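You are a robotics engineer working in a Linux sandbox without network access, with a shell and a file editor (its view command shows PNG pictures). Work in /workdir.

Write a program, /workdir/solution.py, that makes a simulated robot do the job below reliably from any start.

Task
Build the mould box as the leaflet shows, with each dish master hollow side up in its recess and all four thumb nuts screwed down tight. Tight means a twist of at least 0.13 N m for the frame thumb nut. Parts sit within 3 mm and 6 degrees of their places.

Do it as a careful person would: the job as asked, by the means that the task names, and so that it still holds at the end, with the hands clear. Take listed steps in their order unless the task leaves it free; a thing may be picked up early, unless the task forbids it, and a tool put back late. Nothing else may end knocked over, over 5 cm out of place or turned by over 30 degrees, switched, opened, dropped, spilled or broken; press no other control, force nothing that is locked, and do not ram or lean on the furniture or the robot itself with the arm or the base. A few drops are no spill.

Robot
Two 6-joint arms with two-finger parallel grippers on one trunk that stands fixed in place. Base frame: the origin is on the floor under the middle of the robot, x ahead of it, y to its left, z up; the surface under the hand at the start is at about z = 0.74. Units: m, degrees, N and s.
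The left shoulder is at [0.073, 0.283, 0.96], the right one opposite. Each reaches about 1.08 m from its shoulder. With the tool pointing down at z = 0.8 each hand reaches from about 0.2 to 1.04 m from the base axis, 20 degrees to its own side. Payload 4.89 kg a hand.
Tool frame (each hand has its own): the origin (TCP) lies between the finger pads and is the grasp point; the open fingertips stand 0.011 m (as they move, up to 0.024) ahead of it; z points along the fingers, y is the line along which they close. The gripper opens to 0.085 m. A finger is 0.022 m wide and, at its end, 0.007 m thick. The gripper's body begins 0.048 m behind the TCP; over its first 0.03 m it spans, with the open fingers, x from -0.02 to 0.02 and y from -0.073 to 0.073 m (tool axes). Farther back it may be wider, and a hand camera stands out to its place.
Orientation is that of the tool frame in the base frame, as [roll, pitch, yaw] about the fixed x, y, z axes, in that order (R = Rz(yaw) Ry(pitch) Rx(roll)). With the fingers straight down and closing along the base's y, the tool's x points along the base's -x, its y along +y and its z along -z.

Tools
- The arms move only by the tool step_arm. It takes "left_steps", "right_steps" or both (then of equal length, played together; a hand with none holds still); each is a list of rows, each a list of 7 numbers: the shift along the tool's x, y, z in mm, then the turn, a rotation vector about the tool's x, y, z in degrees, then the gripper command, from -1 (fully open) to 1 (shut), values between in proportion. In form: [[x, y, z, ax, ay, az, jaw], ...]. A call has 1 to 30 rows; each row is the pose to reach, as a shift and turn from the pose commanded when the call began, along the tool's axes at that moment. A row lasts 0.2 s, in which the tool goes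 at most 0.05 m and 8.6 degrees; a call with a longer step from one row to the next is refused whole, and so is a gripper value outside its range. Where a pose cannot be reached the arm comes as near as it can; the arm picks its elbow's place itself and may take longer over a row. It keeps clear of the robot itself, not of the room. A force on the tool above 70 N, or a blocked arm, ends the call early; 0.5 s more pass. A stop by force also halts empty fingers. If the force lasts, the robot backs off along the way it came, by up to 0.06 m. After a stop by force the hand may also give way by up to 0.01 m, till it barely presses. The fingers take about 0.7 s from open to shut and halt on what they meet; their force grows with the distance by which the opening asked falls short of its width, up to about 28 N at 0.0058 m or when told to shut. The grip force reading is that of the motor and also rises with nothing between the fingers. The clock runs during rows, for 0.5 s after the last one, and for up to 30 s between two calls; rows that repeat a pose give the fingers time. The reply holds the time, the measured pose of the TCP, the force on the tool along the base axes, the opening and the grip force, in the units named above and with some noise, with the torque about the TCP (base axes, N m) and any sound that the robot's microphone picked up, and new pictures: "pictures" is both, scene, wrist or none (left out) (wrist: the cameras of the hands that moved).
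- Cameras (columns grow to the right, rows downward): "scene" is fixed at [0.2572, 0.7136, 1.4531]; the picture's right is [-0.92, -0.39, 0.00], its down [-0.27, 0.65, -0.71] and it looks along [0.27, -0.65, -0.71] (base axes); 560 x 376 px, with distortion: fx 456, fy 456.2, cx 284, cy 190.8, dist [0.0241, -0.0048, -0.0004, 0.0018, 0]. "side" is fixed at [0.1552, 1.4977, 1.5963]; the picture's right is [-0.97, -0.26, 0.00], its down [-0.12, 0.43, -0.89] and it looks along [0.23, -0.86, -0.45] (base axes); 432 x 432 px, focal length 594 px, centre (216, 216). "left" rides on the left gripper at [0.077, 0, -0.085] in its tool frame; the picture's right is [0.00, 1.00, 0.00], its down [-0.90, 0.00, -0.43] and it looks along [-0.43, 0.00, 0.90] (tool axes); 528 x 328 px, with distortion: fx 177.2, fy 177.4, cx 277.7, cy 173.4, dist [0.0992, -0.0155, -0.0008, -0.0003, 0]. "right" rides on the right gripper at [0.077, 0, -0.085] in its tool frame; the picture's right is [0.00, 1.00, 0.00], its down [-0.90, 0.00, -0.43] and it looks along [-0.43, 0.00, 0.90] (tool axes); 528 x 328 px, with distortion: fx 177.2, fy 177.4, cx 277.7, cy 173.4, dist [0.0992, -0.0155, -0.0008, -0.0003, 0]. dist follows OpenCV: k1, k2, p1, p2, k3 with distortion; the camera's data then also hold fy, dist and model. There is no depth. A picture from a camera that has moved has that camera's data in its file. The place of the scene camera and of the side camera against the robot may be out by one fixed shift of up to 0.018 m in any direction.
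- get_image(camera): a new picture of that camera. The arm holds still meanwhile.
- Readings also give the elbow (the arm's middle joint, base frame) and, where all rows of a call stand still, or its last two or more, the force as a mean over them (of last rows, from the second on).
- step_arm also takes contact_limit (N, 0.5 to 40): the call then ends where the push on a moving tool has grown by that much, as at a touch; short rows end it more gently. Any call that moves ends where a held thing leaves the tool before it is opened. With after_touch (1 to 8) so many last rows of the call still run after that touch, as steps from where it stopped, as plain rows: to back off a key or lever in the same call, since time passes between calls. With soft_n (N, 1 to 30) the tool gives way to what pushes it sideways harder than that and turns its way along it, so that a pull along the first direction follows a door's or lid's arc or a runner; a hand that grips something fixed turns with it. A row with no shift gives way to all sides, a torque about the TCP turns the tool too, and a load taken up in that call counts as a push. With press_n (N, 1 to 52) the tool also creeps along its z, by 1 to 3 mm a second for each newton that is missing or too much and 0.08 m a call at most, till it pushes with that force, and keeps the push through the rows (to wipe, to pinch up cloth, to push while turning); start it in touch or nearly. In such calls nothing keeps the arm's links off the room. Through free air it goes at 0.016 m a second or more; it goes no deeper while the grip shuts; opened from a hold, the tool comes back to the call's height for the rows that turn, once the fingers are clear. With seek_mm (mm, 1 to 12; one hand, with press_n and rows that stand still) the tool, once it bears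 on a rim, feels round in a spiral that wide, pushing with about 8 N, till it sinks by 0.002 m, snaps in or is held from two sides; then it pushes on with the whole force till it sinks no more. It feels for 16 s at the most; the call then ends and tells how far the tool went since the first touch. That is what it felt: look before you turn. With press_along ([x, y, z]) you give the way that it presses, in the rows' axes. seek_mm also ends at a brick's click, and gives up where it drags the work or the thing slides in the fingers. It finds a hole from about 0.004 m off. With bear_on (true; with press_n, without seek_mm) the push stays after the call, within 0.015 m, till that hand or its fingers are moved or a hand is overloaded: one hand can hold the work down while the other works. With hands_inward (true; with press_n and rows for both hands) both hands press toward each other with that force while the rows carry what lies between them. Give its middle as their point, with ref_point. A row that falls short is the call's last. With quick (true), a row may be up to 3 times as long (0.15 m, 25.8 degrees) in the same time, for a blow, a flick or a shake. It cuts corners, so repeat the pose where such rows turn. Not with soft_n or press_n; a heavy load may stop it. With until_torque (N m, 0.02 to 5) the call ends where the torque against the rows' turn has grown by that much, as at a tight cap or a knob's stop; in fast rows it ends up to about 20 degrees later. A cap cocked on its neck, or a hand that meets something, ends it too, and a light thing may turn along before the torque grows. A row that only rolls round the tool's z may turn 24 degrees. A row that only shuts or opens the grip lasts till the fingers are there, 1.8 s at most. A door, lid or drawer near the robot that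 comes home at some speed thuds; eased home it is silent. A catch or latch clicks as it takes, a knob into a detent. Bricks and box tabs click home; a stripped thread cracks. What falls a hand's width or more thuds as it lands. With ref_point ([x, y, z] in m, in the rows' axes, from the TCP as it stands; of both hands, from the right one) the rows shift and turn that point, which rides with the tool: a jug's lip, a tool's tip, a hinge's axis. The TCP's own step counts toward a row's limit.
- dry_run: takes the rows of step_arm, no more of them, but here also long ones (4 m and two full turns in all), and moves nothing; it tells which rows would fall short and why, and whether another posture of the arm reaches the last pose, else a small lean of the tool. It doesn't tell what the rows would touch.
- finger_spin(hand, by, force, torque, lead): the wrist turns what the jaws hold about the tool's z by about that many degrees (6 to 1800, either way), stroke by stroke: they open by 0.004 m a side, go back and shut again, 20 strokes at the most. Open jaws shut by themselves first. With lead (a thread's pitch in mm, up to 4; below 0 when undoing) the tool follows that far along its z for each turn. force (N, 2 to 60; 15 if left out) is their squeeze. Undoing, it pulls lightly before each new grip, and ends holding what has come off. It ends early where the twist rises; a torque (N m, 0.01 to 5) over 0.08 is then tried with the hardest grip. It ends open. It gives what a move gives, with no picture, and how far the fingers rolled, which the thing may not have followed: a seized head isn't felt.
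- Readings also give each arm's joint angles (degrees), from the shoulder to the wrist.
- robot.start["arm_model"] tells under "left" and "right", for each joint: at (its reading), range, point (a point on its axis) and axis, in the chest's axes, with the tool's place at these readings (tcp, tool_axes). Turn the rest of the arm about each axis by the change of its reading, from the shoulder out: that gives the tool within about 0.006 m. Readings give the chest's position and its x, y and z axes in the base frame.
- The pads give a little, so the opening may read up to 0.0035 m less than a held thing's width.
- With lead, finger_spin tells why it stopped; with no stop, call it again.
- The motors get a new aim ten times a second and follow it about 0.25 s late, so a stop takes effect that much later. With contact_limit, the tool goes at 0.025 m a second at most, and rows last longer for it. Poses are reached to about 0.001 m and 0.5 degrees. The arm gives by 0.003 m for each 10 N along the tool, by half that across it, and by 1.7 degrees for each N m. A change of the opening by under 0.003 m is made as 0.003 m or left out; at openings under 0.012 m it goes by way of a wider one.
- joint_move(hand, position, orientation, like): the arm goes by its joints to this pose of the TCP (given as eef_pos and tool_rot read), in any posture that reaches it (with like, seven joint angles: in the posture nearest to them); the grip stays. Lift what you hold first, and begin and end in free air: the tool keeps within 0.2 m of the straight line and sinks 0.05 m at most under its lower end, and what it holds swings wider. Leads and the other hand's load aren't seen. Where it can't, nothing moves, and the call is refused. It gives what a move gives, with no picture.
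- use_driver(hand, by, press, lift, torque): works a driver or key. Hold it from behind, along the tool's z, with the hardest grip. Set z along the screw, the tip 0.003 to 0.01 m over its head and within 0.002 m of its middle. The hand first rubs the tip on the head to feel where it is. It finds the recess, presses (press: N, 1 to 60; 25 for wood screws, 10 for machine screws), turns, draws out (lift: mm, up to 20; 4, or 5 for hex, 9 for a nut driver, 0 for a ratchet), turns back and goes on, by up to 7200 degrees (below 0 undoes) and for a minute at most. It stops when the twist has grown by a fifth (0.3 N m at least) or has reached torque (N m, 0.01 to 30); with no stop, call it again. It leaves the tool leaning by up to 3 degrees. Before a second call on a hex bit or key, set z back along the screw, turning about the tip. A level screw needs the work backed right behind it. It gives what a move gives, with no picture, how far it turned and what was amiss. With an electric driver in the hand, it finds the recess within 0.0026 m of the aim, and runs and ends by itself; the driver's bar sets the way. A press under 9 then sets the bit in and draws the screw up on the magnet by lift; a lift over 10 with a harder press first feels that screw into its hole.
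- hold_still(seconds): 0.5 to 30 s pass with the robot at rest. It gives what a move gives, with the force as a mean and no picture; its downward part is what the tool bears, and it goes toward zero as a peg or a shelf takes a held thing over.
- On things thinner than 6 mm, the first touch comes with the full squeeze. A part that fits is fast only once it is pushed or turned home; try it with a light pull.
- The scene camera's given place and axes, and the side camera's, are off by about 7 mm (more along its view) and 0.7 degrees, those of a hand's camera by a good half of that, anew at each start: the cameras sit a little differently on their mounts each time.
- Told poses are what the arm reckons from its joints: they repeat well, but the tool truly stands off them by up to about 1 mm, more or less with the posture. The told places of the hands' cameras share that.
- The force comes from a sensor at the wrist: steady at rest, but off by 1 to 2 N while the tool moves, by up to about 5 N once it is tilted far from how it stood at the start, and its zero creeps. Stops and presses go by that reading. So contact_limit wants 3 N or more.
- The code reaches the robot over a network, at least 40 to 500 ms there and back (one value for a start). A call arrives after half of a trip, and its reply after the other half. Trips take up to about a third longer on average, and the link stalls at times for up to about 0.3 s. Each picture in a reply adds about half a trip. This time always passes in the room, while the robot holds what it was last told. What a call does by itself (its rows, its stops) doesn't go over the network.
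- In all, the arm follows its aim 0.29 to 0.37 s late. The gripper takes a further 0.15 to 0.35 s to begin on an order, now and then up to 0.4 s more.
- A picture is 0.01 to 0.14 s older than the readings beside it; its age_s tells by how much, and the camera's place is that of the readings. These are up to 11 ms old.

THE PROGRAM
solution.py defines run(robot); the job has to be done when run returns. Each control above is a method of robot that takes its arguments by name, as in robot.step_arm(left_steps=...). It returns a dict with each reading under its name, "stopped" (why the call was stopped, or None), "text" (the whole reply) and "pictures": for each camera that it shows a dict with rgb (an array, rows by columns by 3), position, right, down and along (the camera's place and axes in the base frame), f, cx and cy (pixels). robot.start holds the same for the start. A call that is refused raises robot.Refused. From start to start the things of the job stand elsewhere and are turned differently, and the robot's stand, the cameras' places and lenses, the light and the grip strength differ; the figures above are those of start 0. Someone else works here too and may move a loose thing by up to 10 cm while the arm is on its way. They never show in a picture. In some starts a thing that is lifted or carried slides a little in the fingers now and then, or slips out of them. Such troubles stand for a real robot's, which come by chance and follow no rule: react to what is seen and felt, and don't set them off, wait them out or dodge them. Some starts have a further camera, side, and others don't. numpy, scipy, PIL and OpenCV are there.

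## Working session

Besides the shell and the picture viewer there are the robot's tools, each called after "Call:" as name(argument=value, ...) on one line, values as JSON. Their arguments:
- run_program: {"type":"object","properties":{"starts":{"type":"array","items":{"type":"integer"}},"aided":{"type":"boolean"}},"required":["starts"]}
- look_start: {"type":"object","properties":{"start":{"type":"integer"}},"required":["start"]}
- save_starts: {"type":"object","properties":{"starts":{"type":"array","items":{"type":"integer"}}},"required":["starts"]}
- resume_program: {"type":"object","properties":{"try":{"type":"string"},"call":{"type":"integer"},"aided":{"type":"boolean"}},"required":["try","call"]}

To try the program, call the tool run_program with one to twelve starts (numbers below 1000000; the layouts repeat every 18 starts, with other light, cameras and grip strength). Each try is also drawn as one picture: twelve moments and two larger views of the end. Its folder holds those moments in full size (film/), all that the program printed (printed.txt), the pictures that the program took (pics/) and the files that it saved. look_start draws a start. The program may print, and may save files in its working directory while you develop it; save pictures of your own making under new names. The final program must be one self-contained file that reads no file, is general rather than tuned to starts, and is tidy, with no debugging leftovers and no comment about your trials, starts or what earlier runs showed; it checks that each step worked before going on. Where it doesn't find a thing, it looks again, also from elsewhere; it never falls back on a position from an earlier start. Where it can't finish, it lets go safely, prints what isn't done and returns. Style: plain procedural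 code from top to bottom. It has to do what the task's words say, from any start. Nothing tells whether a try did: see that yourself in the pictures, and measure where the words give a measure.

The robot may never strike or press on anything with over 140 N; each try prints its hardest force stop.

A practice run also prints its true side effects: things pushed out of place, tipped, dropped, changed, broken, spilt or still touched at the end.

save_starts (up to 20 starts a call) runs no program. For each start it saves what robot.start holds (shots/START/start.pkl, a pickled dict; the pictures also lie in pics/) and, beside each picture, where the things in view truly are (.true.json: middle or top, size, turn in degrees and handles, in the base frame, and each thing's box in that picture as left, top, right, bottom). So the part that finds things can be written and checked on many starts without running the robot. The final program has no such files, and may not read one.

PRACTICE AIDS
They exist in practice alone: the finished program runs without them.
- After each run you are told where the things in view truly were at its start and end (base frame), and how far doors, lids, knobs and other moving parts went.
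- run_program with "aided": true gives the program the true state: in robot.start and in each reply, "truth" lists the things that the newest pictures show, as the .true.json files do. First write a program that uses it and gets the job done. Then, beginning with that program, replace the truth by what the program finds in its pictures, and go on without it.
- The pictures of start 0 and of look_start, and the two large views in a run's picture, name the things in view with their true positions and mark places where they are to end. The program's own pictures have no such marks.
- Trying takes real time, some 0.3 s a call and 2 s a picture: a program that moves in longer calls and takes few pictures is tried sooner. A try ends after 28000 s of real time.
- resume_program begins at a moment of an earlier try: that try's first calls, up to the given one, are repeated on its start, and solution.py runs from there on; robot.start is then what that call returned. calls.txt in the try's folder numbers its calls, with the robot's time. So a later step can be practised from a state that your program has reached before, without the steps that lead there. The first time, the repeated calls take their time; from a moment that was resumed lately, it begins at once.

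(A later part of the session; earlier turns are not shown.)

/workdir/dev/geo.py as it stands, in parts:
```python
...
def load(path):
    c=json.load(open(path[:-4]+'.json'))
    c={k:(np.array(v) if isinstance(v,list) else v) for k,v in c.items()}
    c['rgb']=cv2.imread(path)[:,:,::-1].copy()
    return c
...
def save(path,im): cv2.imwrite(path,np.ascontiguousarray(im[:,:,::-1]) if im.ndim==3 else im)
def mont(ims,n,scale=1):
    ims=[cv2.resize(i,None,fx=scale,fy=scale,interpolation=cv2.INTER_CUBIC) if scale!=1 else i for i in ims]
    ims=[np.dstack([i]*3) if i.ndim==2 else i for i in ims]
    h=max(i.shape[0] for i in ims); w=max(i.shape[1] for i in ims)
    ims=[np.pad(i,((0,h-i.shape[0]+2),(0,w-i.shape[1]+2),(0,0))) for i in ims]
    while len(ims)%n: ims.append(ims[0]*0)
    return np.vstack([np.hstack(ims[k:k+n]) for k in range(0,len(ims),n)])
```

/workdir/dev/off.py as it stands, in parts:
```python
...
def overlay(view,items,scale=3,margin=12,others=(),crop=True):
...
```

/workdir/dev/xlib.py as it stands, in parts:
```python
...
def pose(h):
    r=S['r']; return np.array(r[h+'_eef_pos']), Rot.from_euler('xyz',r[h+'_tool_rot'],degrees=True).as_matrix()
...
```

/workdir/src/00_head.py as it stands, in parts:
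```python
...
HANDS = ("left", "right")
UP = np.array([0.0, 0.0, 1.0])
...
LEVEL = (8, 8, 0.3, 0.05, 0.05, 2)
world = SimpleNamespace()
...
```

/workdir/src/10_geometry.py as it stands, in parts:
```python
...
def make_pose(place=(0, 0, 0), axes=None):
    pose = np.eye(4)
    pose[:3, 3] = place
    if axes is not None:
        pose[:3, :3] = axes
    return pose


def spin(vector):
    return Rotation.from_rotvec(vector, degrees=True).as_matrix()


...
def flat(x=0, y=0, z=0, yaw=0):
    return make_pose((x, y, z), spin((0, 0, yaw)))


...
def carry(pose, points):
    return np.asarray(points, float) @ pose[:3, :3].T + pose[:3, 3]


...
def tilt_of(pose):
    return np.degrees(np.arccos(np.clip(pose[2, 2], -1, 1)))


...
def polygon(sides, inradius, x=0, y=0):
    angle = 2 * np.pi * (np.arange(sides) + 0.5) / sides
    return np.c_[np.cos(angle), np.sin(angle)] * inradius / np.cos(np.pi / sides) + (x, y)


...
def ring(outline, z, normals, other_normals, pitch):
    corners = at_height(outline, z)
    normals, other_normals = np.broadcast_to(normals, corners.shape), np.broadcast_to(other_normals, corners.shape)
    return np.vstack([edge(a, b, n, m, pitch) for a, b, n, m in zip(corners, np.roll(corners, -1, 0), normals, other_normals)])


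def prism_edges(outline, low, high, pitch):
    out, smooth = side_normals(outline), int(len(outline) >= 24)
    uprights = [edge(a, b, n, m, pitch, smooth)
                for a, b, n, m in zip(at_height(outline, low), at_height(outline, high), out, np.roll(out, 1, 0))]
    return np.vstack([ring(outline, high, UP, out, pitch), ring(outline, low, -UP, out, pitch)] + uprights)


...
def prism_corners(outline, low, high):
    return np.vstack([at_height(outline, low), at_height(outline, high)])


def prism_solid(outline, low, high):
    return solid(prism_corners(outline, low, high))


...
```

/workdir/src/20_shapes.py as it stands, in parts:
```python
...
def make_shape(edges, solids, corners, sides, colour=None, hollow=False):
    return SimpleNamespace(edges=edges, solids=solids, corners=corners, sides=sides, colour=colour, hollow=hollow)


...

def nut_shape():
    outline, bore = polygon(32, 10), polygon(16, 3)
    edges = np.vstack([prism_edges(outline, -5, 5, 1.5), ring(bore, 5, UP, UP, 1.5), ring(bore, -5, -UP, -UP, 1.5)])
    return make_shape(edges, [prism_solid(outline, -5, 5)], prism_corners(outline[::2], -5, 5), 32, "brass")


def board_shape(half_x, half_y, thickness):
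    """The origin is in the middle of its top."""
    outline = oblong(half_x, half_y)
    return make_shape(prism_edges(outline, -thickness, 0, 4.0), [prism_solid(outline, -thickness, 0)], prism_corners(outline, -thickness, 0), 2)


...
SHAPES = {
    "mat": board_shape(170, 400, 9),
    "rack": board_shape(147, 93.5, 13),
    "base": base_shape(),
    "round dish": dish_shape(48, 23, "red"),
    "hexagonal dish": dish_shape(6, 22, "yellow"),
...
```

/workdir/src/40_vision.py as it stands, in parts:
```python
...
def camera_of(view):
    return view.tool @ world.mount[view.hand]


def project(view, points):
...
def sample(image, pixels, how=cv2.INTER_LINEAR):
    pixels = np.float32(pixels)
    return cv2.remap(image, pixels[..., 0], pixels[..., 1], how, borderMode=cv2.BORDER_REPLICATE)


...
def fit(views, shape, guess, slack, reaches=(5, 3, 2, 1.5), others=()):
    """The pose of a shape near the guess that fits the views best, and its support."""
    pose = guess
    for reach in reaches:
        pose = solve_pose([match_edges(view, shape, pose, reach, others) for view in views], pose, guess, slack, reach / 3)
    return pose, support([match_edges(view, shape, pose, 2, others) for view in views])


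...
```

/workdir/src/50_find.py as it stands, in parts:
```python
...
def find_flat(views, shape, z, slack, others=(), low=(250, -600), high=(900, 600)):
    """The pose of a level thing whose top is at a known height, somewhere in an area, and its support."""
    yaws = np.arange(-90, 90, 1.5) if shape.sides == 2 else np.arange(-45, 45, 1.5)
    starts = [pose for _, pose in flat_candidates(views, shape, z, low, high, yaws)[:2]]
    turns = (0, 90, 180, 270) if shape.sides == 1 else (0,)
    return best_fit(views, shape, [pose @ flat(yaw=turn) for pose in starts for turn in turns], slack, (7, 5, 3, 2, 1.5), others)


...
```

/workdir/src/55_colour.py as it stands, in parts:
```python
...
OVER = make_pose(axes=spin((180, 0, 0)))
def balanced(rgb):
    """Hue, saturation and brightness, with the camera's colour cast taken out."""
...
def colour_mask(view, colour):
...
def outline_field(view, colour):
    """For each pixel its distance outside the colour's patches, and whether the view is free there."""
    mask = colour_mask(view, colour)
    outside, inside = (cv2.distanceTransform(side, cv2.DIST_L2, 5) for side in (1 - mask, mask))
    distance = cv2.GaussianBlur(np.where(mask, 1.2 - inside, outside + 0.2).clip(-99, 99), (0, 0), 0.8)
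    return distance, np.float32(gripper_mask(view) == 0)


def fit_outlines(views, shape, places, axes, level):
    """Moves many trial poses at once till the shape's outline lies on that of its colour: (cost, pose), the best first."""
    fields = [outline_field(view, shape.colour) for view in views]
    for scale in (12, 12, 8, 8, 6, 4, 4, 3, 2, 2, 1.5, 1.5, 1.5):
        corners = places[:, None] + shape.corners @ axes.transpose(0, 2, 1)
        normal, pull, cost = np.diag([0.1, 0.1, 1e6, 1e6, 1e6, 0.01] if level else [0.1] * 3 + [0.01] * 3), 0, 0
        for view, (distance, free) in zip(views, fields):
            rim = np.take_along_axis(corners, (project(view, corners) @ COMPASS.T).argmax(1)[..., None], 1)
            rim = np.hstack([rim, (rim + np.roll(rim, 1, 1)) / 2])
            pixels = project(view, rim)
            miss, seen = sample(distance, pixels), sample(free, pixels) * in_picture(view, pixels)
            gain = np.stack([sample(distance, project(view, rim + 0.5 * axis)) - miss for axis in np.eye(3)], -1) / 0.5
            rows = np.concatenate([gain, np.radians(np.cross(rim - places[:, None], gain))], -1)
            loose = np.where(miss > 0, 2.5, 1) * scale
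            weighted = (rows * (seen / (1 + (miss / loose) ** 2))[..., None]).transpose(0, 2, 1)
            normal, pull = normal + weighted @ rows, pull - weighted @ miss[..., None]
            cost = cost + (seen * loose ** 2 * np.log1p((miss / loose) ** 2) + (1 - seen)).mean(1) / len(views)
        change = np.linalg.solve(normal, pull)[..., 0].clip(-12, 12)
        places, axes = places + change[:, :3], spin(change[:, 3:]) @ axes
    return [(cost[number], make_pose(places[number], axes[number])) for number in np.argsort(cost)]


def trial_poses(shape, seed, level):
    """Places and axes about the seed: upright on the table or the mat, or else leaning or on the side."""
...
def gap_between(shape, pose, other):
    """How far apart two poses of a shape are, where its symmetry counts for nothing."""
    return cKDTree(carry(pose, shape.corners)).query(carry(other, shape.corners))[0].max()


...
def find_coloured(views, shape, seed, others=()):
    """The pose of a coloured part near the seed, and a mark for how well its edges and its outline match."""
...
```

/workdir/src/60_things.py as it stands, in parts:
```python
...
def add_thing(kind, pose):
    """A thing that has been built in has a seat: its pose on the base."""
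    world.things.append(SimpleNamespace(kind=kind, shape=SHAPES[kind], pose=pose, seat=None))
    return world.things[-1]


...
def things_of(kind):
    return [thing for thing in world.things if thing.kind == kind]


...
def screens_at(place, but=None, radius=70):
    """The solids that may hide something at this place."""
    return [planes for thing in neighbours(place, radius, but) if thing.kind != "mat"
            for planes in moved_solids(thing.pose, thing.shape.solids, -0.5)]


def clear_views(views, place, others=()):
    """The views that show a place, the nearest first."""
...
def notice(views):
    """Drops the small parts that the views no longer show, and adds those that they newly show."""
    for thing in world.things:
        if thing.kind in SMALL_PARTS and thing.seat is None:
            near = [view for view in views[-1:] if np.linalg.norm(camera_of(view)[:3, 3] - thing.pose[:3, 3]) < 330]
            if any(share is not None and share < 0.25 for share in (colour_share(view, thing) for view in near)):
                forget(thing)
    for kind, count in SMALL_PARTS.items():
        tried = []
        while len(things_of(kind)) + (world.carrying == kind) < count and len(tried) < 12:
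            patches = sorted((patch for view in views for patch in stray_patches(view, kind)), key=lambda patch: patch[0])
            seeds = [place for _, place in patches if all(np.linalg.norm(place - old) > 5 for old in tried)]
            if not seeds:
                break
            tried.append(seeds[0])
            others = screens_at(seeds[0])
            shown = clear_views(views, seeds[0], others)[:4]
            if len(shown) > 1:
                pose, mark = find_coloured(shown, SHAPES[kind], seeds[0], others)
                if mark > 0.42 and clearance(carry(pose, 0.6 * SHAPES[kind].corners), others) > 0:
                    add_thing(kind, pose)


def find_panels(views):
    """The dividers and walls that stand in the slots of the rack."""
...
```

Call:
run_program(starts=[3,6,8,9,11,17], aided=true)

```text
start 3: the program ran to its end; ended at 125 s after 68 calls; force stops 0; side effects: none; picture: runs/008_start3/film.png
truly, at the start (base frame, m): mould box base middle [0.673, 0.052, 0.792], turned -90.0 degrees; round dish master middle [0.468, 0.333, 0.761], turned 75.0 degrees; hexagonal dish master middle [0.567, -0.103, 0.761], turned 107.0 degrees; square dish master middle [0.511, 0.446, 0.761], turned 31.0 degrees; triangular dish master middle [0.509, 0.103, 0.761], turned -148.0 degrees; orange divider middle [0.489, -0.232, 0.773], turned -90.0 degrees; teal divider middle [0.541, -0.232, 0.773], turned -90.0 degrees; grooved corner post middle [0.455, 0.031, 0.776], turned 160.0 degrees; grooved corner post middle [0.452, -0.124, 0.776], turned 53.0 degrees; grooved corner post middle [0.775, -0.101, 0.776], turned 33.0 degrees; grooved corner post middle [0.5, -0.082, 0.776], turned -90.0 degrees; wall panel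 middle [0.593, -0.233, 0.775], turned -90.0 degrees; wall panel middle [0.645, -0.233, 0.775], turned -90.0 degrees; wall panel middle [0.697, -0.234, 0.775], turned -90.0 degrees; wall panel middle [0.749, -0.234, 0.775], turned -90.0 degrees; top frame middle [0.683, 0.322, 0.765], turned -90.0 degrees
truly, at the end (base frame, m): mould box base middle [0.673, 0.052, 0.792], turned -90.0 degrees; round dish master middle [0.468, 0.333, 0.761], turned 75.0 degrees; hexagonal dish master middle [0.567, -0.103, 0.761], turned 107.0 degrees; square dish master middle [0.511, 0.446, 0.761], turned 31.0 degrees; triangular dish master middle [0.509, 0.103, 0.761], turned -148.0 degrees; orange divider middle [0.489, -0.232, 0.773], turned -90.0 degrees; teal divider middle [0.541, -0.232, 0.773], turned -90.0 degrees; grooved corner post middle [0.455, 0.031, 0.776], turned 160.0 degrees; grooved corner post middle [0.452, -0.124, 0.776], turned 53.0 degrees; grooved corner post middle [0.775, -0.101, 0.776], turned 33.0 degrees; grooved corner post middle [0.5, -0.082, 0.776], turned -90.0 degrees; wall panel middle [0.593, -0.233, 0.775], turned -90.0 degrees; wall panel middle [0.645, -0.233, 0.775], turned -90.0 degrees; wall panel middle [0.697, -0.234, 0.775], turned -90.0 degrees; wall panel middle [0.749, -0.234, 0.775], turned -90.0 degrees; top frame middle [0.683, 0.322, 0.765], turned -90.0 degrees

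start 6: the program ran to its end; ended at 119 s after 68 calls; force stops 0; side effects: none; picture: runs/008_start6/film.png
truly, at the start (base frame, m): mould box base middle [0.491, 0.053, 0.792], turned -176.0 degrees; round dish master middle [0.237, 0.446, 0.757], turned -152.0 degrees; hexagonal dish master middle [0.31, 0.177, 0.761], turned -75.0 degrees; square dish master middle [0.316, 0.245, 0.761], turned 61.0 degrees; triangular dish master middle [0.238, 0.212, 0.757], turned -4.0 degrees; orange divider middle [0.298, -0.228, 0.773], turned -90.0 degrees; teal divider middle [0.35, -0.228, 0.773], turned -90.0 degrees; grooved corner post middle [0.329, 0.118, 0.776], turned -113.0 degrees; grooved corner post middle [0.481, -0.118, 0.776], turned -85.0 degrees; grooved corner post middle [0.229, -0.256, 0.753], turned -176.0 degrees; grooved corner post middle [0.233, 0.037, 0.767], turned 10.0 degrees; wall panel middle [0.402, -0.228, 0.775], turned -90.0 degrees; wall panel middle [0.454, -0.227, 0.775], turned -90.0 degrees; wall panel middle [0.506, -0.227, 0.775], turned -90.0 degrees; wall panel middle [0.558, -0.226, 0.775], turned -90.0 degrees; top frame middle [0.483, 0.328, 0.765], turned -90.0 degrees
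truly, at the end (base frame, m): mould box base middle [0.491, 0.053, 0.792], turned -176.0 degrees; round dish master middle [0.237, 0.446, 0.757], turned -152.0 degrees; hexagonal dish master middle [0.31, 0.177, 0.761], turned -75.0 degrees; square dish master middle [0.316, 0.245, 0.761], turned 61.0 degrees; triangular dish master middle [0.238, 0.212, 0.757], turned -4.0 degrees; orange divider middle [0.298, -0.228, 0.773], turned -90.0 degrees; teal divider middle [0.35, -0.228, 0.773], turned -90.0 degrees; grooved corner post middle [0.329, 0.118, 0.776], turned -113.0 degrees; grooved corner post middle [0.481, -0.118, 0.776], turned -85.0 degrees; grooved corner post middle [0.229, -0.256, 0.753], turned -176.0 degrees; grooved corner post middle [0.233, 0.037, 0.767], turned 10.0 degrees; wall panel middle [0.402, -0.228, 0.775], turned -90.0 degrees; wall panel middle [0.454, -0.227, 0.775], turned -90.0 degrees; wall panel middle [0.506, -0.227, 0.775], turned -90.0 degrees; wall panel middle [0.558, -0.226, 0.775], turned -90.0 degrees; top frame middle [0.483, 0.328, 0.765], turned -90.0 degrees

start 8: the program ran to its end; ended at 152 s after 68 calls; force stops 0; side effects: none; picture: runs/008_start8/film.png
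truly, at the start (base frame, m): mould box base middle [0.682, -0.03, 0.792], turned -94.0 degrees; round dish master middle [0.479, 0.371, 0.758], turned 8.0 degrees; hexagonal dish master middle [0.477, -0.024, 0.761], turned 84.0 degrees; square dish master middle [0.47, 0.308, 0.757], turned -89.0 degrees; triangular dish master middle [0.537, 0.099, 0.761], turned 51.0 degrees; orange divider middle [0.479, -0.301, 0.773], turned -94.0 degrees; teal divider middle [0.531, -0.305, 0.773], turned -94.0 degrees; grooved corner post middle [0.504, -0.189, 0.776], turned 148.0 degrees; grooved corner post middle [0.431, 0.159, 0.753], turned 88.0 degrees; grooved corner post middle [0.554, -0.181, 0.776], turned -157.0 degrees; grooved corner post middle [0.701, -0.19, 0.776], turned 49.0 degrees; wall panel middle [0.582, -0.309, 0.775], turned -94.0 degrees; wall panel middle [0.634, -0.312, 0.775], turned -94.0 degrees; wall panel middle [0.686, -0.316, 0.775], turned -94.0 degrees; wall panel middle [0.738, -0.32, 0.775], turned -94.0 degrees; top frame middle [0.71, 0.238, 0.765], turned -94.0 degrees
truly, at the end (base frame, m): mould box base middle [0.682, -0.03, 0.792], turned -94.0 degrees; round dish master middle [0.479, 0.371, 0.758], turned 8.0 degrees; hexagonal dish master middle [0.477, -0.024, 0.761], turned 84.0 degrees; square dish master middle [0.47, 0.308, 0.757], turned -89.0 degrees; triangular dish master middle [0.537, 0.099, 0.761], turned 51.0 degrees; orange divider middle [0.479, -0.301, 0.773], turned -94.0 degrees; teal divider middle [0.531, -0.305, 0.773], turned -94.0 degrees; grooved corner post middle [0.504, -0.189, 0.776], turned 148.0 degrees; grooved corner post middle [0.431, 0.159, 0.753], turned 88.0 degrees; grooved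 corner post middle [0.554, -0.181, 0.776], turned -157.0 degrees; grooved corner post middle [0.701, -0.19, 0.776], turned 49.0 degrees; wall panel middle [0.582, -0.309, 0.775], turned -94.0 degrees; wall panel middle [0.634, -0.312, 0.775], turned -94.0 degrees; wall panel middle [0.686, -0.316, 0.775], turned -94.0 degrees; wall panel middle [0.738, -0.32, 0.775], turned -94.0 degrees; top frame middle [0.71, 0.238, 0.765], turned -94.0 degrees

start 9: the program ran to its end; ended at 156 s after 68 calls; force stops 0; side effects: none; picture: runs/008_start9/film.png
truly, at the start (base frame, m): mould box base middle [0.666, -0.084, 0.792], turned -90.0 degrees; round dish master middle [0.525, 0.216, 0.761], turned 67.0 degrees; hexagonal dish master middle [0.433, 0.252, 0.758], turned -87.0 degrees; square dish master middle [0.459, 0.311, 0.761], turned 99.0 degrees; triangular dish master middle [0.517, 0.086, 0.761], turned 56.0 degrees; orange divider middle [0.484, -0.369, 0.773], turned -90.0 degrees; teal divider middle [0.536, -0.369, 0.773], turned -90.0 degrees; grooved corner post middle [0.468, -0.05, 0.776], turned 20.0 degrees; grooved corner post middle [0.556, -0.249, 0.776], turned -179.0 degrees; grooved corner post middle [0.738, -0.226, 0.776], turned 116.0 degrees; grooved corner post middle [0.481, -0.172, 0.776], turned -113.0 degrees; wall panel middle [0.588, -0.369, 0.775], turned -90.0 degrees; wall panel middle [0.64, -0.369, 0.775], turned -90.0 degrees; wall panel middle [0.692, -0.369, 0.775], turned -90.0 degrees; wall panel middle [0.744, -0.369, 0.775], turned -90.0 degrees; top frame middle [0.674, 0.186, 0.765], turned -90.0 degrees
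truly, at the end (base frame, m): mould box base middle [0.666, -0.084, 0.792], turned -90.0 degrees; round dish master middle [0.525, 0.216, 0.761], turned 67.0 degrees; hexagonal dish master middle [0.433, 0.252, 0.758], turned -87.0 degrees; square dish master middle [0.459, 0.311, 0.761], turned 99.0 degrees; triangular dish master middle [0.517, 0.086, 0.761], turned 56.0 degrees; orange divider middle [0.484, -0.369, 0.773], turned -90.0 degrees; teal divider middle [0.536, -0.369, 0.773], turned -90.0 degrees; grooved corner post middle [0.468, -0.05, 0.776], turned 20.0 degrees; grooved corner post middle [0.556, -0.249, 0.776], turned -179.0 degrees; grooved corner post middle [0.738, -0.226, 0.776], turned 116.0 degrees; grooved corner post middle [0.481, -0.172, 0.776], turned -113.0 degrees; wall panel middle [0.588, -0.369, 0.775], turned -90.0 degrees; wall panel middle [0.64, -0.369, 0.775], turned -90.0 degrees; wall panel middle [0.692, -0.369, 0.775], turned -90.0 degrees; wall panel middle [0.744, -0.369, 0.775], turned -90.0 degrees; top frame middle [0.674, 0.186, 0.765], turned -90.0 degrees

start 11: the program ran to its end; ended at 146 s after 68 calls; force stops 0; side effects: none; picture: runs/008_start11/film.png
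truly, at the start (base frame, m): mould box base middle [0.681, -0.061, 0.792], turned -90.0 degrees; round dish master middle [0.455, 0.222, 0.76], turned 47.0 degrees; hexagonal dish master middle [0.443, 0.004, 0.757], turned -32.0 degrees; square dish master middle [0.446, 0.343, 0.757], turned -102.0 degrees; triangular dish master middle [0.517, 0.083, 0.761], turned 7.0 degrees; orange divider middle [0.498, -0.346, 0.773], turned -90.0 degrees; teal divider middle [0.55, -0.346, 0.773], turned -90.0 degrees; grooved corner post middle [0.417, -0.048, 0.753], turned -120.0 degrees; grooved corner post middle [0.522, 0.004, 0.776], turned 93.0 degrees; grooved corner post middle [0.433, -0.184, 0.767], turned -95.0 degrees; grooved corner post middle [0.462, -0.291, 0.776], turned -11.0 degrees; wall panel middle [0.602, -0.346, 0.775], turned -90.0 degrees; wall panel middle [0.654, -0.346, 0.775], turned -90.0 degrees; wall panel middle [0.706, -0.347, 0.775], turned -90.0 degrees; wall panel middle [0.758, -0.347, 0.775], turned -90.0 degrees; top frame middle [0.69, 0.209, 0.765], turned -90.0 degrees
truly, at the end (base frame, m): mould box base middle [0.681, -0.061, 0.792], turned -90.0 degrees; round dish master middle [0.455, 0.222, 0.76], turned 47.0 degrees; hexagonal dish master middle [0.443, 0.004, 0.757], turned -32.0 degrees; square dish master middle [0.446, 0.343, 0.757], turned -102.0 degrees; triangular dish master middle [0.517, 0.083, 0.761], turned 7.0 degrees; orange divider middle [0.498, -0.346, 0.773], turned -90.0 degrees; teal divider middle [0.55, -0.346, 0.773], turned -90.0 degrees; grooved corner post middle [0.417, -0.048, 0.753], turned -120.0 degrees; grooved corner post middle [0.522, 0.004, 0.776], turned 93.0 degrees; grooved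 corner post middle [0.433, -0.184, 0.767], turned -95.0 degrees; grooved corner post middle [0.462, -0.291, 0.776], turned -11.0 degrees; wall panel middle [0.602, -0.346, 0.775], turned -90.0 degrees; wall panel middle [0.654, -0.346, 0.775], turned -90.0 degrees; wall panel middle [0.706, -0.347, 0.775], turned -90.0 degrees; wall panel middle [0.758, -0.347, 0.775], turned -90.0 degrees; top frame middle [0.69, 0.209, 0.765], turned -90.0 degrees

start 17: the program ran to its end; ended at 149 s after 68 calls; force stops 0; side effects: none; picture: runs/008_start17/film.png
truly, at the start (base frame, m): mould box base middle [0.519, 0.104, 0.789], turned 176.0 degrees; round dish master middle [0.32, 0.356, 0.761], turned 78.0 degrees; hexagonal dish master middle [0.256, -0.072, 0.761], turned -36.0 degrees; square dish master middle [0.229, 0.462, 0.757], turned 169.0 degrees; triangular dish master middle [0.314, 0.227, 0.761], turned 163.0 degrees; orange divider middle [0.292, -0.216, 0.773], turned -89.0 degrees; teal divider middle [0.344, -0.216, 0.773], turned -89.0 degrees; grooved corner post middle [0.253, 0.255, 0.776], turned 142.0 degrees; grooved corner post middle [0.368, 0.157, 0.776], turned 104.0 degrees; grooved corner post middle [0.352, -0.103, 0.776], turned 17.0 degrees; grooved corner post middle [0.404, -0.099, 0.776], turned -91.0 degrees; wall panel middle [0.396, -0.215, 0.775], turned -89.0 degrees; wall panel middle [0.448, -0.215, 0.775], turned -89.0 degrees; wall panel middle [0.5, -0.214, 0.775], turned -89.0 degrees; wall panel middle [0.552, -0.214, 0.775], turned -89.0 degrees; top frame middle [0.477, 0.34, 0.765], turned -89.0 degrees
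truly, at the end (base frame, m): mould box base middle [0.519, 0.104, 0.789], turned 176.0 degrees; round dish master middle [0.32, 0.356, 0.761], turned 78.0 degrees; hexagonal dish master middle [0.256, -0.072, 0.761], turned -36.0 degrees; square dish master middle [0.229, 0.462, 0.757], turned 169.0 degrees; triangular dish master middle [0.314, 0.227, 0.761], turned 163.0 degrees; orange divider middle [0.292, -0.216, 0.773], turned -89.0 degrees; teal divider middle [0.344, -0.216, 0.773], turned -89.0 degrees; grooved corner post middle [0.253, 0.255, 0.776], turned 142.0 degrees; grooved corner post middle [0.368, 0.157, 0.776], turned 104.0 degrees; grooved corner post middle [0.352, -0.103, 0.776], turned 17.0 degrees; grooved corner post middle [0.404, -0.099, 0.776], turned -91.0 degrees; wall panel middle [0.396, -0.215, 0.775], turned -89.0 degrees; wall panel middle [0.448, -0.215, 0.775], turned -89.0 degrees; wall panel middle [0.5, -0.214, 0.775], turned -89.0 degrees; wall panel middle [0.552, -0.214, 0.775], turned -89.0 degrees; top frame middle [0.477, 0.34, 0.765], turned -89.0 degrees
```

```bash
cd /workdir && grep -c short runs/008*/printed.txt; cat >> dev/off.py <<'E'
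NAME={'round dish master':'round dish','hexagonal dish master':'hexagonal dish','square dish master':'square dish','triangular dish master':'triangular dish','grooved corner post':'post','wall panel':'wall','top frame':'frame','orange divider':'orange divider','teal divider':'teal divider','mould box base':'base'}
def wake(V):
    for v in V: v.rgb=np.float32(v.rgb); v.hsv=balanced(v.rgb); v.masks={}
    return V
def truth_of(V):
    T={}
    for v in V:
        for t in v.truth or []: T[t['name'],tuple(np.round(t['centre'],3))]=t
    return list(T.values())
E
cat > tmp/a.py <<'E'
exec(open('dev/off.py').read())
ims=[]
for s in (3,6,8,9,11,17):
    V,world.mount,B=pickle.load(open(f'runs/008_start{s}/log.pkl','rb')); wake(V); T=truth_of(V); world.doubt={h:2.0 for h in HANDS}; t0=time.time()
    S=V[:4]; A=V[:24]
    world.things=[]; world.carrying=None
    world.base=add_thing('base',B)
    fr=add_thing('frame',find_flat(S,SHAPES['frame'],769,LEVEL)[0])
    world.mat=add_thing('mat',find_flat(S,SHAPES['mat'],749,LEVEL,screens_at(np.zeros(3),radius=2000))[0])
    world.rack=add_thing('rack',world.mat.pose@flat(0,-285,13))
    find_panels(A); t1=time.time(); notice(A)
    out=[]
    for t in T:
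        if t['name'] not in NAME or 'base' in t['name']: continue
        C=1000*np.array(t['centre']); k=NAME[t['name']]
        c=things_of(k)
        if not c: out.append(f'MISSING {k}'); continue
        b=min(c,key=lambda x:np.linalg.norm(x.pose[:3,3]-C)); cs=carry(b.pose,b.shape.corners)
        loc=b.shape.corners; e=carry(b.pose,(loc.max(0)+loc.min(0))/2)-C
        if k=='triangular dish': e=e*[0,0,1]
        if np.linalg.norm(e)>2 or abs(tilt_of(b.pose)-t['tilt'])>4: out.append(f'{k} {e} tilt {tilt_of(b.pose):.0f}/{t["tilt"]}')
    print(s,'%.1f %.1fs'%(t1-t0,time.time()-t1),len(world.things),out)
    print('   nuts',[(n.pose[:3,3].round().tolist(),round(tilt_of(n.pose))) for n in things_of('nut')])
    if s in (3,8,9,17):
      for v in V[24:]:
        u=project(v,v.nut[:3,3]).astype(int); im=np.pad(np.uint8(v.rgb),((24,24),(24,24),(0,0)))[u[1]:u[1]+48,u[0]:u[0]+48]; ims.append(im)
save('tmp/a.png',mont(ims,8,4))
E
python3 tmp/a.py
```

```text
runs/008_start11/printed.txt:0
runs/008_start17/printed.txt:0
runs/008_start3/printed.txt:0
runs/008_start6/printed.txt:0
runs/008_start8/printed.txt:0
runs/008_start9/printed.txt:0
3 4.8 11.2s 22 ['post [ 0.7 -0.7 -9. ] tilt 0/0']
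   nuts [([502.0, 393.0, 756.0], 9), ([713.0, 292.0, 756.0], 4), ([654.0, 469.0, 751.0], 81), ([542.0, 318.0, 756.0], 7)]
6 4.7 10.4s 21 ['triangular dish [ 0.  -0.   2.7] tilt 15/16', 'post [96.2 81.4  9. ] tilt 0/0']
   nuts [([300.0, 426.0, 754.0], 0), ([450.0, 476.0, 745.0], 0), ([311.0, 387.0, 757.0], 14), ([238.0, 359.0, 745.0], 0)]
8 4.8 11.2s 22 ['square dish [ 1.3 -1.3  7.3] tilt 105/16', 'frame [-1.8  1.   0.3] tilt 0/0']
   nuts [([751.0, 376.0, 750.0], 33), ([648.0, 382.0, 751.0], 48), ([565.0, 265.0, 754.0], 0), ([600.0, 374.0, 758.0], 22)]
9 4.6 10.9s 22 []
   nuts [([635.0, 54.0, 755.0], 2), ([457.0, 14.0, 754.0], 0), ([435.0, 180.0, 751.0], 51), ([839.0, 54.0, 747.0], 10)]
11 4.8 11.5s 21 ['MISSING square dish']
   nuts [([642.0, 80.0, 754.0], 0), ([628.0, 337.0, 760.0], 50), ([555.0, 305.0, 759.0], 0), ([702.0, 376.0, 750.0], 0)]
17 4.6 11.1s 22 ['square dish [-0.4  0.7 -9.5] tilt 106/16']
   nuts [([366.0, 58.0, 754.0], 0), ([235.0, 168.0, 747.0], 11), ([506.0, 370.0, 755.0], 7), ([261.0, 386.0, 754.0], 0)]
```

View /workdir/tmp/a.png

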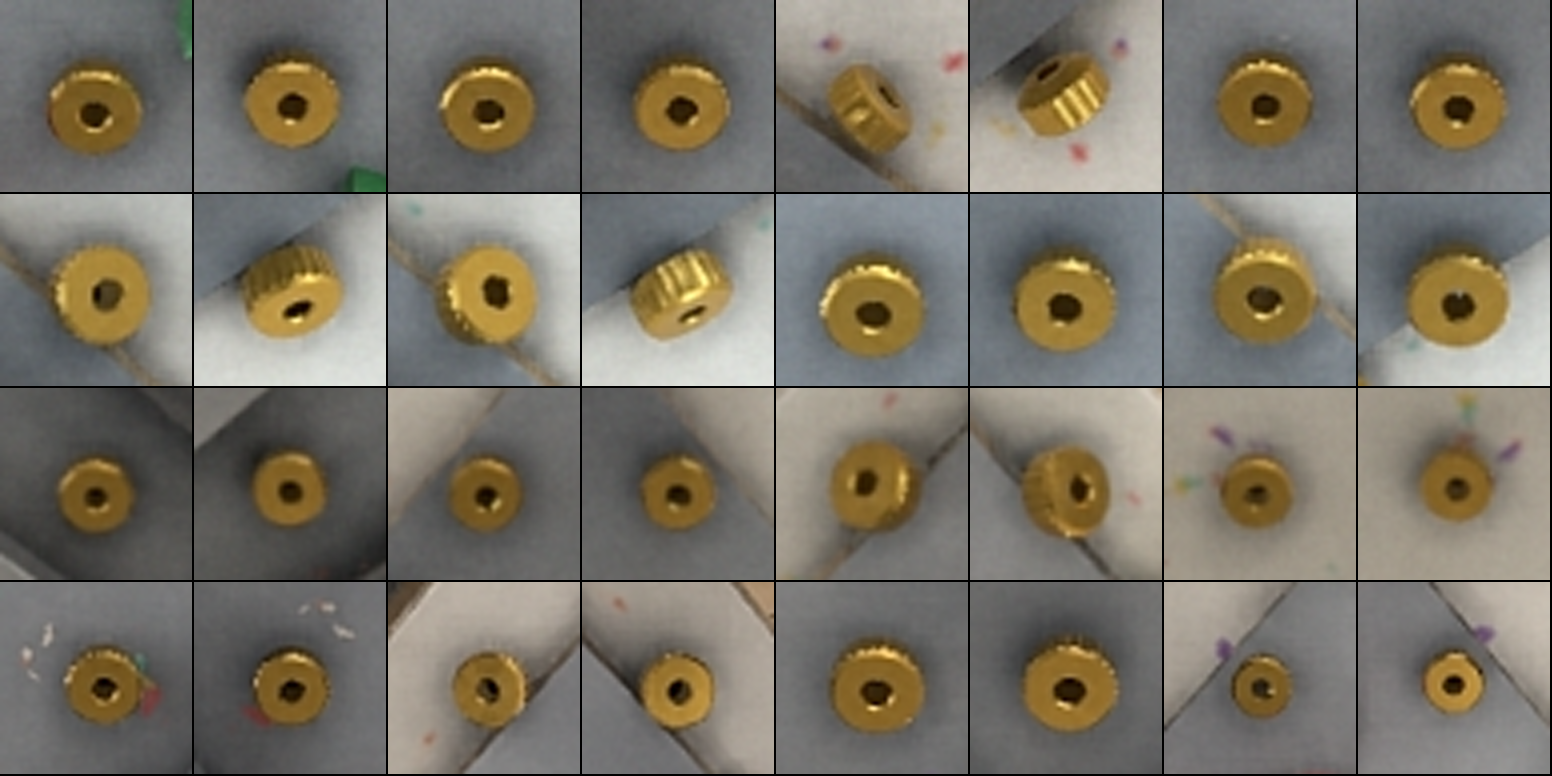

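```bash
cd /workdir && cat > tmp/a.py <<'E'
exec(open('dev/off.py').read())
def nut(R,H,r=2.7):
    o,b=polygon(32,R),polygon(16,r)
    e=np.vstack([prism_edges(o,-H/2,H/2,1.0),ring(b,H/2,UP,UP,1.0),ring(b,-H/2,-UP,-UP,1.0)])
    return make_shape(e,[prism_solid(o,-H/2,H/2)],prism_corners(o[::2],-H/2,H/2),32,'brass')
D=[]
for s in (3,6,8,9,11,17):
    V,M,B=pickle.load(open(f'runs/008_start{s}/log.pkl','rb')); wake(V); world.mount=M; world.doubt={h:2.0 for h in HANDS}
    for a,b in zip(V[24::2],V[25::2]):
        vs=[a,b]+clear_views([v for v in V[:24] if v.hand=='left'],a.nut[:3,3])[:2]
        D.append((M,vs,a.nut))
for R in (9.5,10,10.5,11):
    row=[]
    for H in (8,10,11,12,13,14):
        sh=nut(R,H); S=[]; Z=[]
        for M,vs,p in D:
            world.mount=M; q,b=fit(vs,sh,p,(3,3,3,10,10,10),(3,2,1.5,1.5)); S.append(b)
            z=carry(q,sh.corners)[:,2].min()
            if tilt_of(q)<10: Z.append(q[2,3]-H/2-(749 if z>744.5 else 740))
        row.append('%.3f/%.1f'%(np.mean(S),np.median(Z)))
    print(R,row)
E
python3 tmp/a.py
cat > tmp/b.py <<'E'
exec(open('dev/off.py').read())
ims=[]
for s,nm,near in ((8,'square',None),(11,'square',None),(17,'square',None),(6,'post',(233,37)),(6,'post',(229,-256)),(3,'post',(452,-124))):
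    V,world.mount,B=pickle.load(open(f'runs/008_start{s}/log.pkl','rb')); wake(V); T=truth_of(V); world.doubt={h:2.0 for h in HANDS}; A=V[:24]
    t=min([t for t in T if nm in t['name']],key=lambda t:0 if near is None else np.linalg.norm(1000*np.array(t['centre'][:2])-near)); C=1000*np.array(t['centre']); sh=SHAPES[NAME[t['name']]]
    shown=clear_views(A,C)[:4]
    p,m=find_coloured(shown,sh,C); print(s,C,p[:3,3]-C,tilt_of(p),m,[round(np.linalg.norm(camera_of(v)[:3,3]-C)) for v in shown])
    row=[]
    for v in shown:
        u=project(v,C).astype(int); im=overlay(v,[(sh,p)],3,crop=False); mk=cv2.resize(colour_mask(v,sh.colour),None,fx=3,fy=3,interpolation=0)
        cs,_=cv2.findContours(mk,cv2.RETR_LIST,cv2.CHAIN_APPROX_NONE); cv2.drawContours(im,cs,-1,(255,0,0))
        im=np.pad(im,((100,100),(100,100),(0,0))); row.append(im[u[1]*3:u[1]*3+200,u[0]*3:u[0]*3+200])
    ims+=row+[np.zeros((200,200,3),np.uint8)]*(4-len(row))
save('tmp/a.png',mont(ims,8))
E
python3 tmp/b.py
```

```text
9.5 ['0.694/5.3', '0.694/3.9', '0.694/3.1', '0.692/2.1', '0.695/1.1', '0.691/0.2']
10 ['0.739/4.8', '0.747/3.1', '0.755/2.3', '0.755/1.5', '0.750/0.7', '0.736/-0.3']
10.5 ['0.776/4.2', '0.786/2.6', '0.780/1.8', '0.763/1.0', '0.750/-0.0', '0.743/-1.2']
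11 ['0.796/3.7', '0.784/1.9', '0.767/1.0', '0.750/-0.2', '0.734/-1.1', '0.729/-1.9']
8 [470. 308. 757.] [-1.4 -0.3  3.7] 107.16545790188856 0.3818058998542848 [252, 267, 329, 360]
11 [446. 343. 757.] [-0.5 -1.2 -5. ] 68.65949574310419 0.3997229212923594 [271, 326, 367]
17 [229. 462. 757.] [ 0.1  0.6 -5.8] 123.14302576532685 0.5481314584601139 [263, 313, 410]
6 [233.  37. 767.] [-0.7  0.6 -0.1] 0.04827090279098654 0.3984187888122178 [259, 260, 326, 344]
6 [ 229. -256.  753.] [1.4 0.7 0.4] 89.9763081087023 0.548141913952297 [279, 286, 341, 369]
3 [ 452. -124.  776.] [-0.   0.7  0.1] 0.030872496103650997 0.4872182441014383 [250, 273, 318, 338]
```

View /workdir/tmp/a.png

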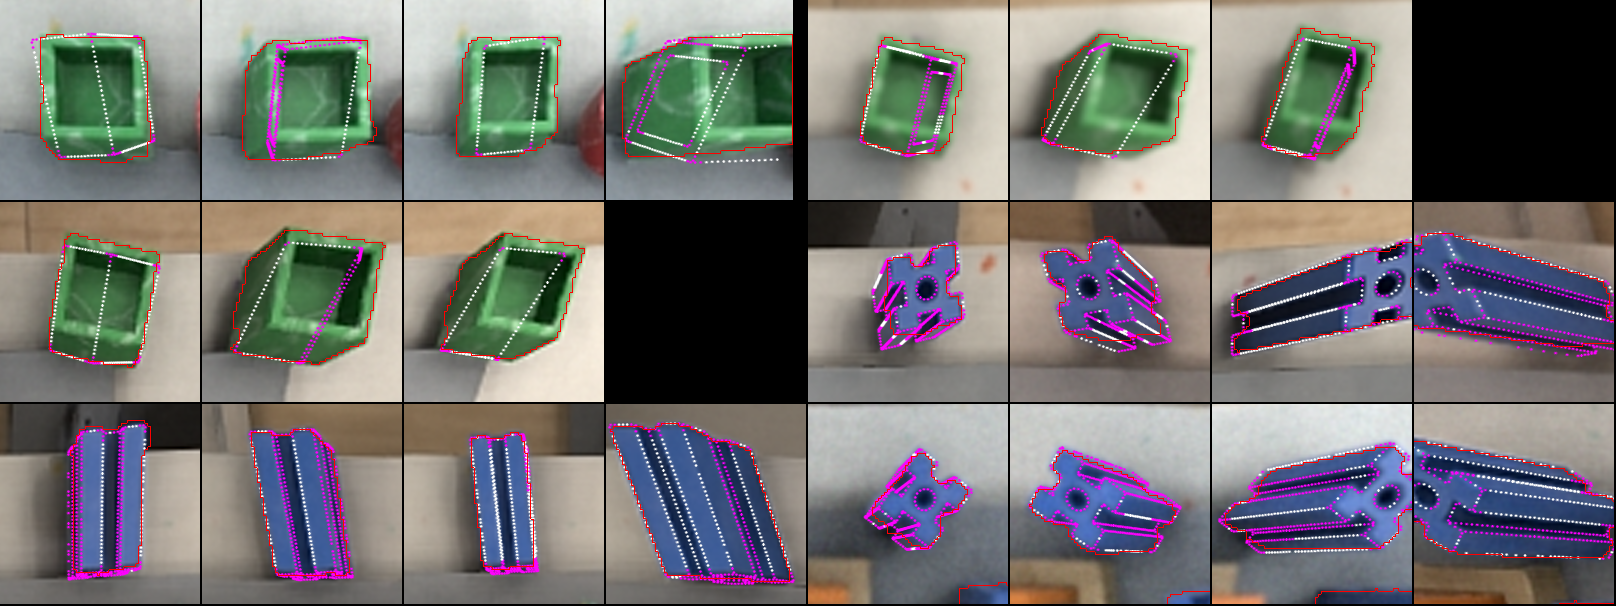

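```bash
cd /workdir && python3 - <<'E'
p='/workdir/src/20_shapes.py'; s=open(p).read()
i=s.index('def nut_shape'); j=s.index('def board_shape')
s=s[:i]+'''def nut_shape():
    outline, bore = polygon(32, 10.8), polygon(16, 2.8)
    edges = np.vstack([prism_edges(outline, -5.4, 5.4, 1.5), ring(bore, 6, UP, UP, 1.5), ring(bore, -6, -UP, -UP, 1.5)])
    corners = np.vstack([prism_corners(outline[::2], -5, 5), prism_corners(0.9 * outline[1::4], -6, 6)])
    return make_shape(edges, [prism_solid(outline, -5.4, 5.4)], corners, 32, "brass")


'''+s[j:]
open(p,'w').write(s)
E
cat > tmp/b.py <<'E'
exec(open('dev/off.py').read())
for s,nm,near in ((8,'square',None),(11,'square',None),(17,'square',None)):
    V,world.mount,B=pickle.load(open(f'runs/008_start{s}/log.pkl','rb')); wake(V); T=truth_of(V); world.doubt={h:2.0 for h in HANDS}; A=V[:24]
    t=[t for t in T if nm in t['name']][0]; C=1000*np.array(t['centre']); sh=SHAPES[NAME[t['name']]]
    shown=clear_views(A,C)[:4]
    tr=fit_outlines(shown,sh,*trial_poses(sh,C,False),False); tried=[]
    for c,p in tr:
        if all(gap_between(sh,p,o)>3 for o in tried) and len(tried)<5:
            tried.append(p); q,b=fit(shown,sh,p,(3,3,3,10,10,10),(3,2)); q2,b2=fit(shown,sh,p@OVER,(3,3,3,10,10,10),(3,2)); print(s,'%.2f'%c,p[:3,3]-C,'%.0f'%tilt_of(p),'-> %.0f %.2f | %.0f %.2f'%(tilt_of(q),b,tilt_of(q2),b2))
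E
python3 tmp/b.py
```

```text
8 1.65 [0.5 0.1 3.5] 74 -> 74 0.55 | 108 0.55
8 1.68 [-1.3  0.6  2.7] 106 -> 106 0.58 | 72 0.56
8 2.12 [0.1 1.  2.7] 102 -> 102 0.51 | 78 0.53
8 2.18 [-0.3  0.7  2.6] 98 -> 98 0.56 | 81 0.55
8 2.38 [-0.8 -0.8 -2. ] 121 -> 117 0.54 | 62 0.52
11 0.51 [ -3.4   1.6 -10.1] 114 -> 112 0.45 | 69 0.40
11 0.71 [-3.5  1.8 -8.7] 63 -> 63 0.46 | 115 0.47
11 2.28 [-1.8  3.1 -7.1] 69 -> 71 0.39 | 109 0.44
11 3.08 [  1.8   3.3 -11.3] 85 -> 85 0.42 | 96 0.43
11 3.28 [ -2.1   5.2 -13.8] 89 -> 91 0.48 | 89 0.49
17 0.62 [-2.5  0.8 -4. ] 64 -> 65 0.57 | 119 0.60
17 0.62 [-2.5  1.4 -6.3] 70 -> 74 0.62 | 105 0.62
17 0.69 [-2.8  0.9 -8.7] 62 -> 60 0.67 | 121 0.68
17 0.86 [-2.9  2.  -9.6] 111 -> 108 0.61 | 70 0.59
17 1.65 [ -3.9   4.5 -14.3] 106 -> 107 0.49 | 74 0.52
```

```bash
cd /workdir && cat > tmp/b.py <<'E'
exec(open('dev/off.py').read())
ims=[]
for s,nm,near in ((8,'square',None),(11,'square',None)):
    V,world.mount,B=pickle.load(open(f'runs/008_start{s}/log.pkl','rb')); wake(V); T=truth_of(V); world.doubt={h:2.0 for h in HANDS}; A=V[:24]
    t=[t for t in T if nm in t['name']][0]; C=1000*np.array(t['centre']); sh=SHAPES[NAME[t['name']]]
    shown=clear_views(A,C)[:4]
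    P,X=trial_poses(sh,C,False)
    tr=fit_outlines(shown,sh,P[:20],X[:20],False)
    for c,p in tr[:4]: print(s,'%.2f'%c,p[:3,3]-C,'%.0f'%tilt_of(p))
    p=make_pose(C,spin((0,-16,0))@spin((0,0,t['yaw'])))
    q,b=fit(shown,sh,p,(3,3,3,10,10,10),(3,2)); print(q[:3,3]-C,tilt_of(q),b)
    tr=fit_outlines(shown,sh,q[None,:3,3],q[None,:3,:3],False);c,p=tr[0]; print('from true','%.2f'%c,p[:3,3]-C,'%.0f'%tilt_of(p))
    for v in shown:
        d,f=outline_field(v,'green'); px=project(v,carry(q,sh.corners)); print(sample(d,px[None]),sample(f,px[None]))
print(sh.corners)
E
python3 tmp/b.py
```

```text
8 2.54 [-1.8 -0.8 -2.4] 54
8 2.55 [-1.7 -0.8 -2.5] 53
8 2.55 [-1.6 -0.7 -2.3] 54
8 2.59 [-1.8 -0.7 -2.7] 53
[-0.5 -0.8  0.4] 15.858279411091074 0.8223554010159564
from true 2.61 [-1.9 -0.7 -3.3] 53
[[ 0.6  3.2  1.9 -5.4 -0.  -0.5  2.3  2.7]] [[1. 1. 1. 1. 1. 1. 1. 1.]]
[[ 2.2  2.  -8.1  2.  -5.5 -0.2  2.7  2.1]] [[1. 1. 1. 1. 1. 1. 1. 1.]]
[[ 2.3  2.9 -5.7  1.8 -4.2  0.8  2.2  1.1]] [[1. 1. 1. 1. 1. 1. 1. 1.]]
[[ 3.4  2.7 -7.6  2.9 -3.  -1.3  1.6  0.9]] [[1. 1. 1. 1. 1. 1. 1. 1.]]
11 0.66 [-3.6  1.5 -9.3] 65
11 0.67 [-3.6  1.7 -9.2] 64
11 0.74 [-3.7  2.  -9.6] 63
11 0.74 [-3.6  1.8 -9.1] 64
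[-0.8 -0.2  0.7] 16.277972451602405 0.7745351798425096
from true 0.73 [-3.4  1.8 -8.2] 62
[[ 2.   3.6 -1.3  0.6  0.   1.6  3.5  3.2]] [[1. 1. 1. 1. 1. 1. 1. 1.]]
[[  3.4   4.3 -11.4   2.7  -8.    2.4   3.6   2.1]] [[1. 1. 1. 1. 1. 1. 1. 1.]]
[[ 3.4  4.3 -4.9  3.1 -2.3  1.7  2.8  1.9]] [[1. 1. 1. 1. 1. 1. 1. 1.]]
[[ 20.  20. -12.]
 [-20.  20. -12.]
 [-20. -20. -12.]
 [ 20. -20. -12.]
 [ 20.  20.  12.]
 [-20.  20.  12.]
 [-20. -20.  12.]
 [ 20. -20.  12.]]
```

```bash
cd /workdir && python3 - <<'E'
p='/workdir/src/55_colour.py'; s=open(p).read()
s=s.replace('''            rim = np.hstack([rim, (rim + np.roll(rim, 1, 1)) / 2])
            pixels = project(view, rim)
''','''            sides = np.roll(rim, 1, 1) - rim
            rim, length = np.hstack([rim + 0.2 * sides, rim + 0.8 * sides]), np.tile(np.linalg.norm(sides, axis=2), 2)
            pixels, part = project(view, rim), length / length.sum(1, keepdims=True) / len(views)
''')
s=s.replace("weighted = (rows * (seen / (1 + (miss / loose) ** 2))[..., None])","weighted = (rows * (50 * part * seen / (1 + (miss / loose) ** 2))[..., None])")
s=s.replace("cost = cost + (seen * loose ** 2 * np.log1p((miss / loose) ** 2) + (1 - seen)).mean(1) / len(views)","cost = cost + (part * (seen * loose ** 2 * np.log1p((miss / loose) ** 2) + 1 - seen)).sum(1)")
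s=s.replace("np.where(mask, 1.2 - inside, outside + 0.2)","np.where(mask, 1 - inside, outside)")
open(p,'w').write(s)
p='/workdir/src/60_things.py'; s=open(p).read()
s=s.replace("mark > 0.42","mark > 0.35")
open(p,'w').write(s)
E
cat > dev/inv.py <<'E'
exec(open('dev/off.py').read())
for s in [int(a) for a in sys.argv[1:]] or (3,6,8,9,11,17):
    V,world.mount,B=pickle.load(open(f'runs/008_start{s}/log.pkl','rb')); wake(V); T=truth_of(V); world.doubt={h:2.0 for h in HANDS}; t0=time.time()
    S=V[:4]; A=V[:24]
    world.things=[]; world.carrying=None
    world.base=add_thing('base',B)
    fr=add_thing('frame',find_flat(S,SHAPES['frame'],769,LEVEL)[0])
    world.mat=add_thing('mat',find_flat(S,SHAPES['mat'],749,LEVEL,screens_at(np.zeros(3),radius=2000))[0])
    world.rack=add_thing('rack',world.mat.pose@flat(0,-285,13))
    find_panels(A); t1=time.time()
    fc=find_coloured; marks=[]
    def find_coloured(*a):
        r=fc(*a); marks.append('%s %.2f'%(a[1].colour[:3],r[1])); return r
    notice(A); find_coloured=fc
    out=[]
    for t in T:
        if t['name'] not in NAME or 'base' in t['name']: continue
        C=1000*np.array(t['centre']); k=NAME[t['name']]
        c=things_of(k)
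        if not c: out.append(f'MISSING {k}'); continue
        b=min(c,key=lambda x:np.linalg.norm(x.pose[:3,3]-C)); cs=carry(b.pose,b.shape.corners)
        loc=b.shape.corners; e=carry(b.pose,(loc.max(0)+loc.min(0))/2)-C
        if k=='triangular dish': e=e*[0,0,1]
        if np.linalg.norm(e)>2 or abs(tilt_of(b.pose)-t['tilt'])>4: out.append(f'{k} {e} tilt {tilt_of(b.pose):.0f}/{t["tilt"]}')
    print(s,'%.1f %.1fs'%(t1-t0,time.time()-t1),len(world.things),out); print('  ',*marks)
    print('   nuts',[(n.pose[:3,3].round().tolist(),round(tilt_of(n.pose))) for n in things_of('nut')])
E
python3 dev/inv.py
```

```text
3 4.2 8.1s 22 []
   red 0.87 yel 0.80 gre 0.91 pur 0.87 blu 0.76 blu 0.75 blu 0.67 blu 0.80 bra 0.71 bra 0.79 bra 0.66 bra 0.82
   nuts [([502.0, 392.0, 755.0], 0), ([713.0, 292.0, 755.0], 0), ([654.0, 468.0, 751.0], 85), ([541.0, 318.0, 755.0], 0)]
6 4.1 9.7s 22 ['triangular dish [ 0.  -0.   2.5] tilt 15/16']
   red 0.83 yel 0.80 gre 0.85 pur 0.83 blu 0.71 blu 0.66 blu 0.63 blu 0.69 bra 0.68 bra 0.68 bra 0.73 bra 0.43
   nuts [([300.0, 425.0, 755.0], 0), ([451.0, 476.0, 746.0], 0), ([312.0, 387.0, 755.0], 0), ([238.0, 358.0, 746.0], 0)]
8 4.5 8.7s 22 ['round dish [-0.6 -0.6  1.9] tilt 21/18', 'frame [-1.8  1.   0.3] tilt 0/0']
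   red 0.70 yel 0.86 gre 0.77 pur 0.73 blu 0.74 blu 0.67 blu 0.76 blu 0.81 bra 0.72 bra 0.67 bra 0.78 bra 0.66
   nuts [([750.0, 376.0, 751.0], 36), ([648.0, 382.0, 752.0], 49), ([564.0, 264.0, 757.0], 7), ([600.0, 375.0, 755.0], 0)]
9 4.5 9.5s 22 []
   red 0.85 yel 0.76 gre 0.81 pur 0.74 blu 0.68 blu 0.77 blu 0.67 blu 0.71 bra 0.65 bra 0.72 bra 0.70 bra -1.74 bra 0.69
   nuts [([635.0, 54.0, 755.0], 0), ([458.0, 13.0, 757.0], 5), ([435.0, 180.0, 752.0], 55), ([837.0, 53.0, 748.0], 12)]
11 4.4 9.7s 22 ['square dish [-0.3 -0.6  4. ] tilt 0/16']
   red 0.78 yel 0.82 gre 0.52 pur 0.75 blu 0.71 blu 0.73 blu 0.62 blu 0.60 bra 0.62 bra 0.61 bra 0.61 bra 0.64
   nuts [([642.0, 80.0, 755.0], 0), ([629.0, 337.0, 755.0], 0), ([554.0, 305.0, 755.0], 0), ([702.0, 378.0, 746.0], 0)]
17 4.9 10.0s 22 ['square dish [-1.5 -0.3 -0.9] tilt 25/16']
   red 0.86 yel 0.78 gre 0.58 pur 0.81 blu 0.73 blu 0.73 blu 0.63 blu 0.67 bra 0.73 bra 0.70 bra 0.80 bra 0.60
   nuts [([366.0, 58.0, 755.0], 0), ([237.0, 168.0, 750.0], 31), ([506.0, 370.0, 757.0], 11), ([261.0, 385.0, 755.0], 0)]
```

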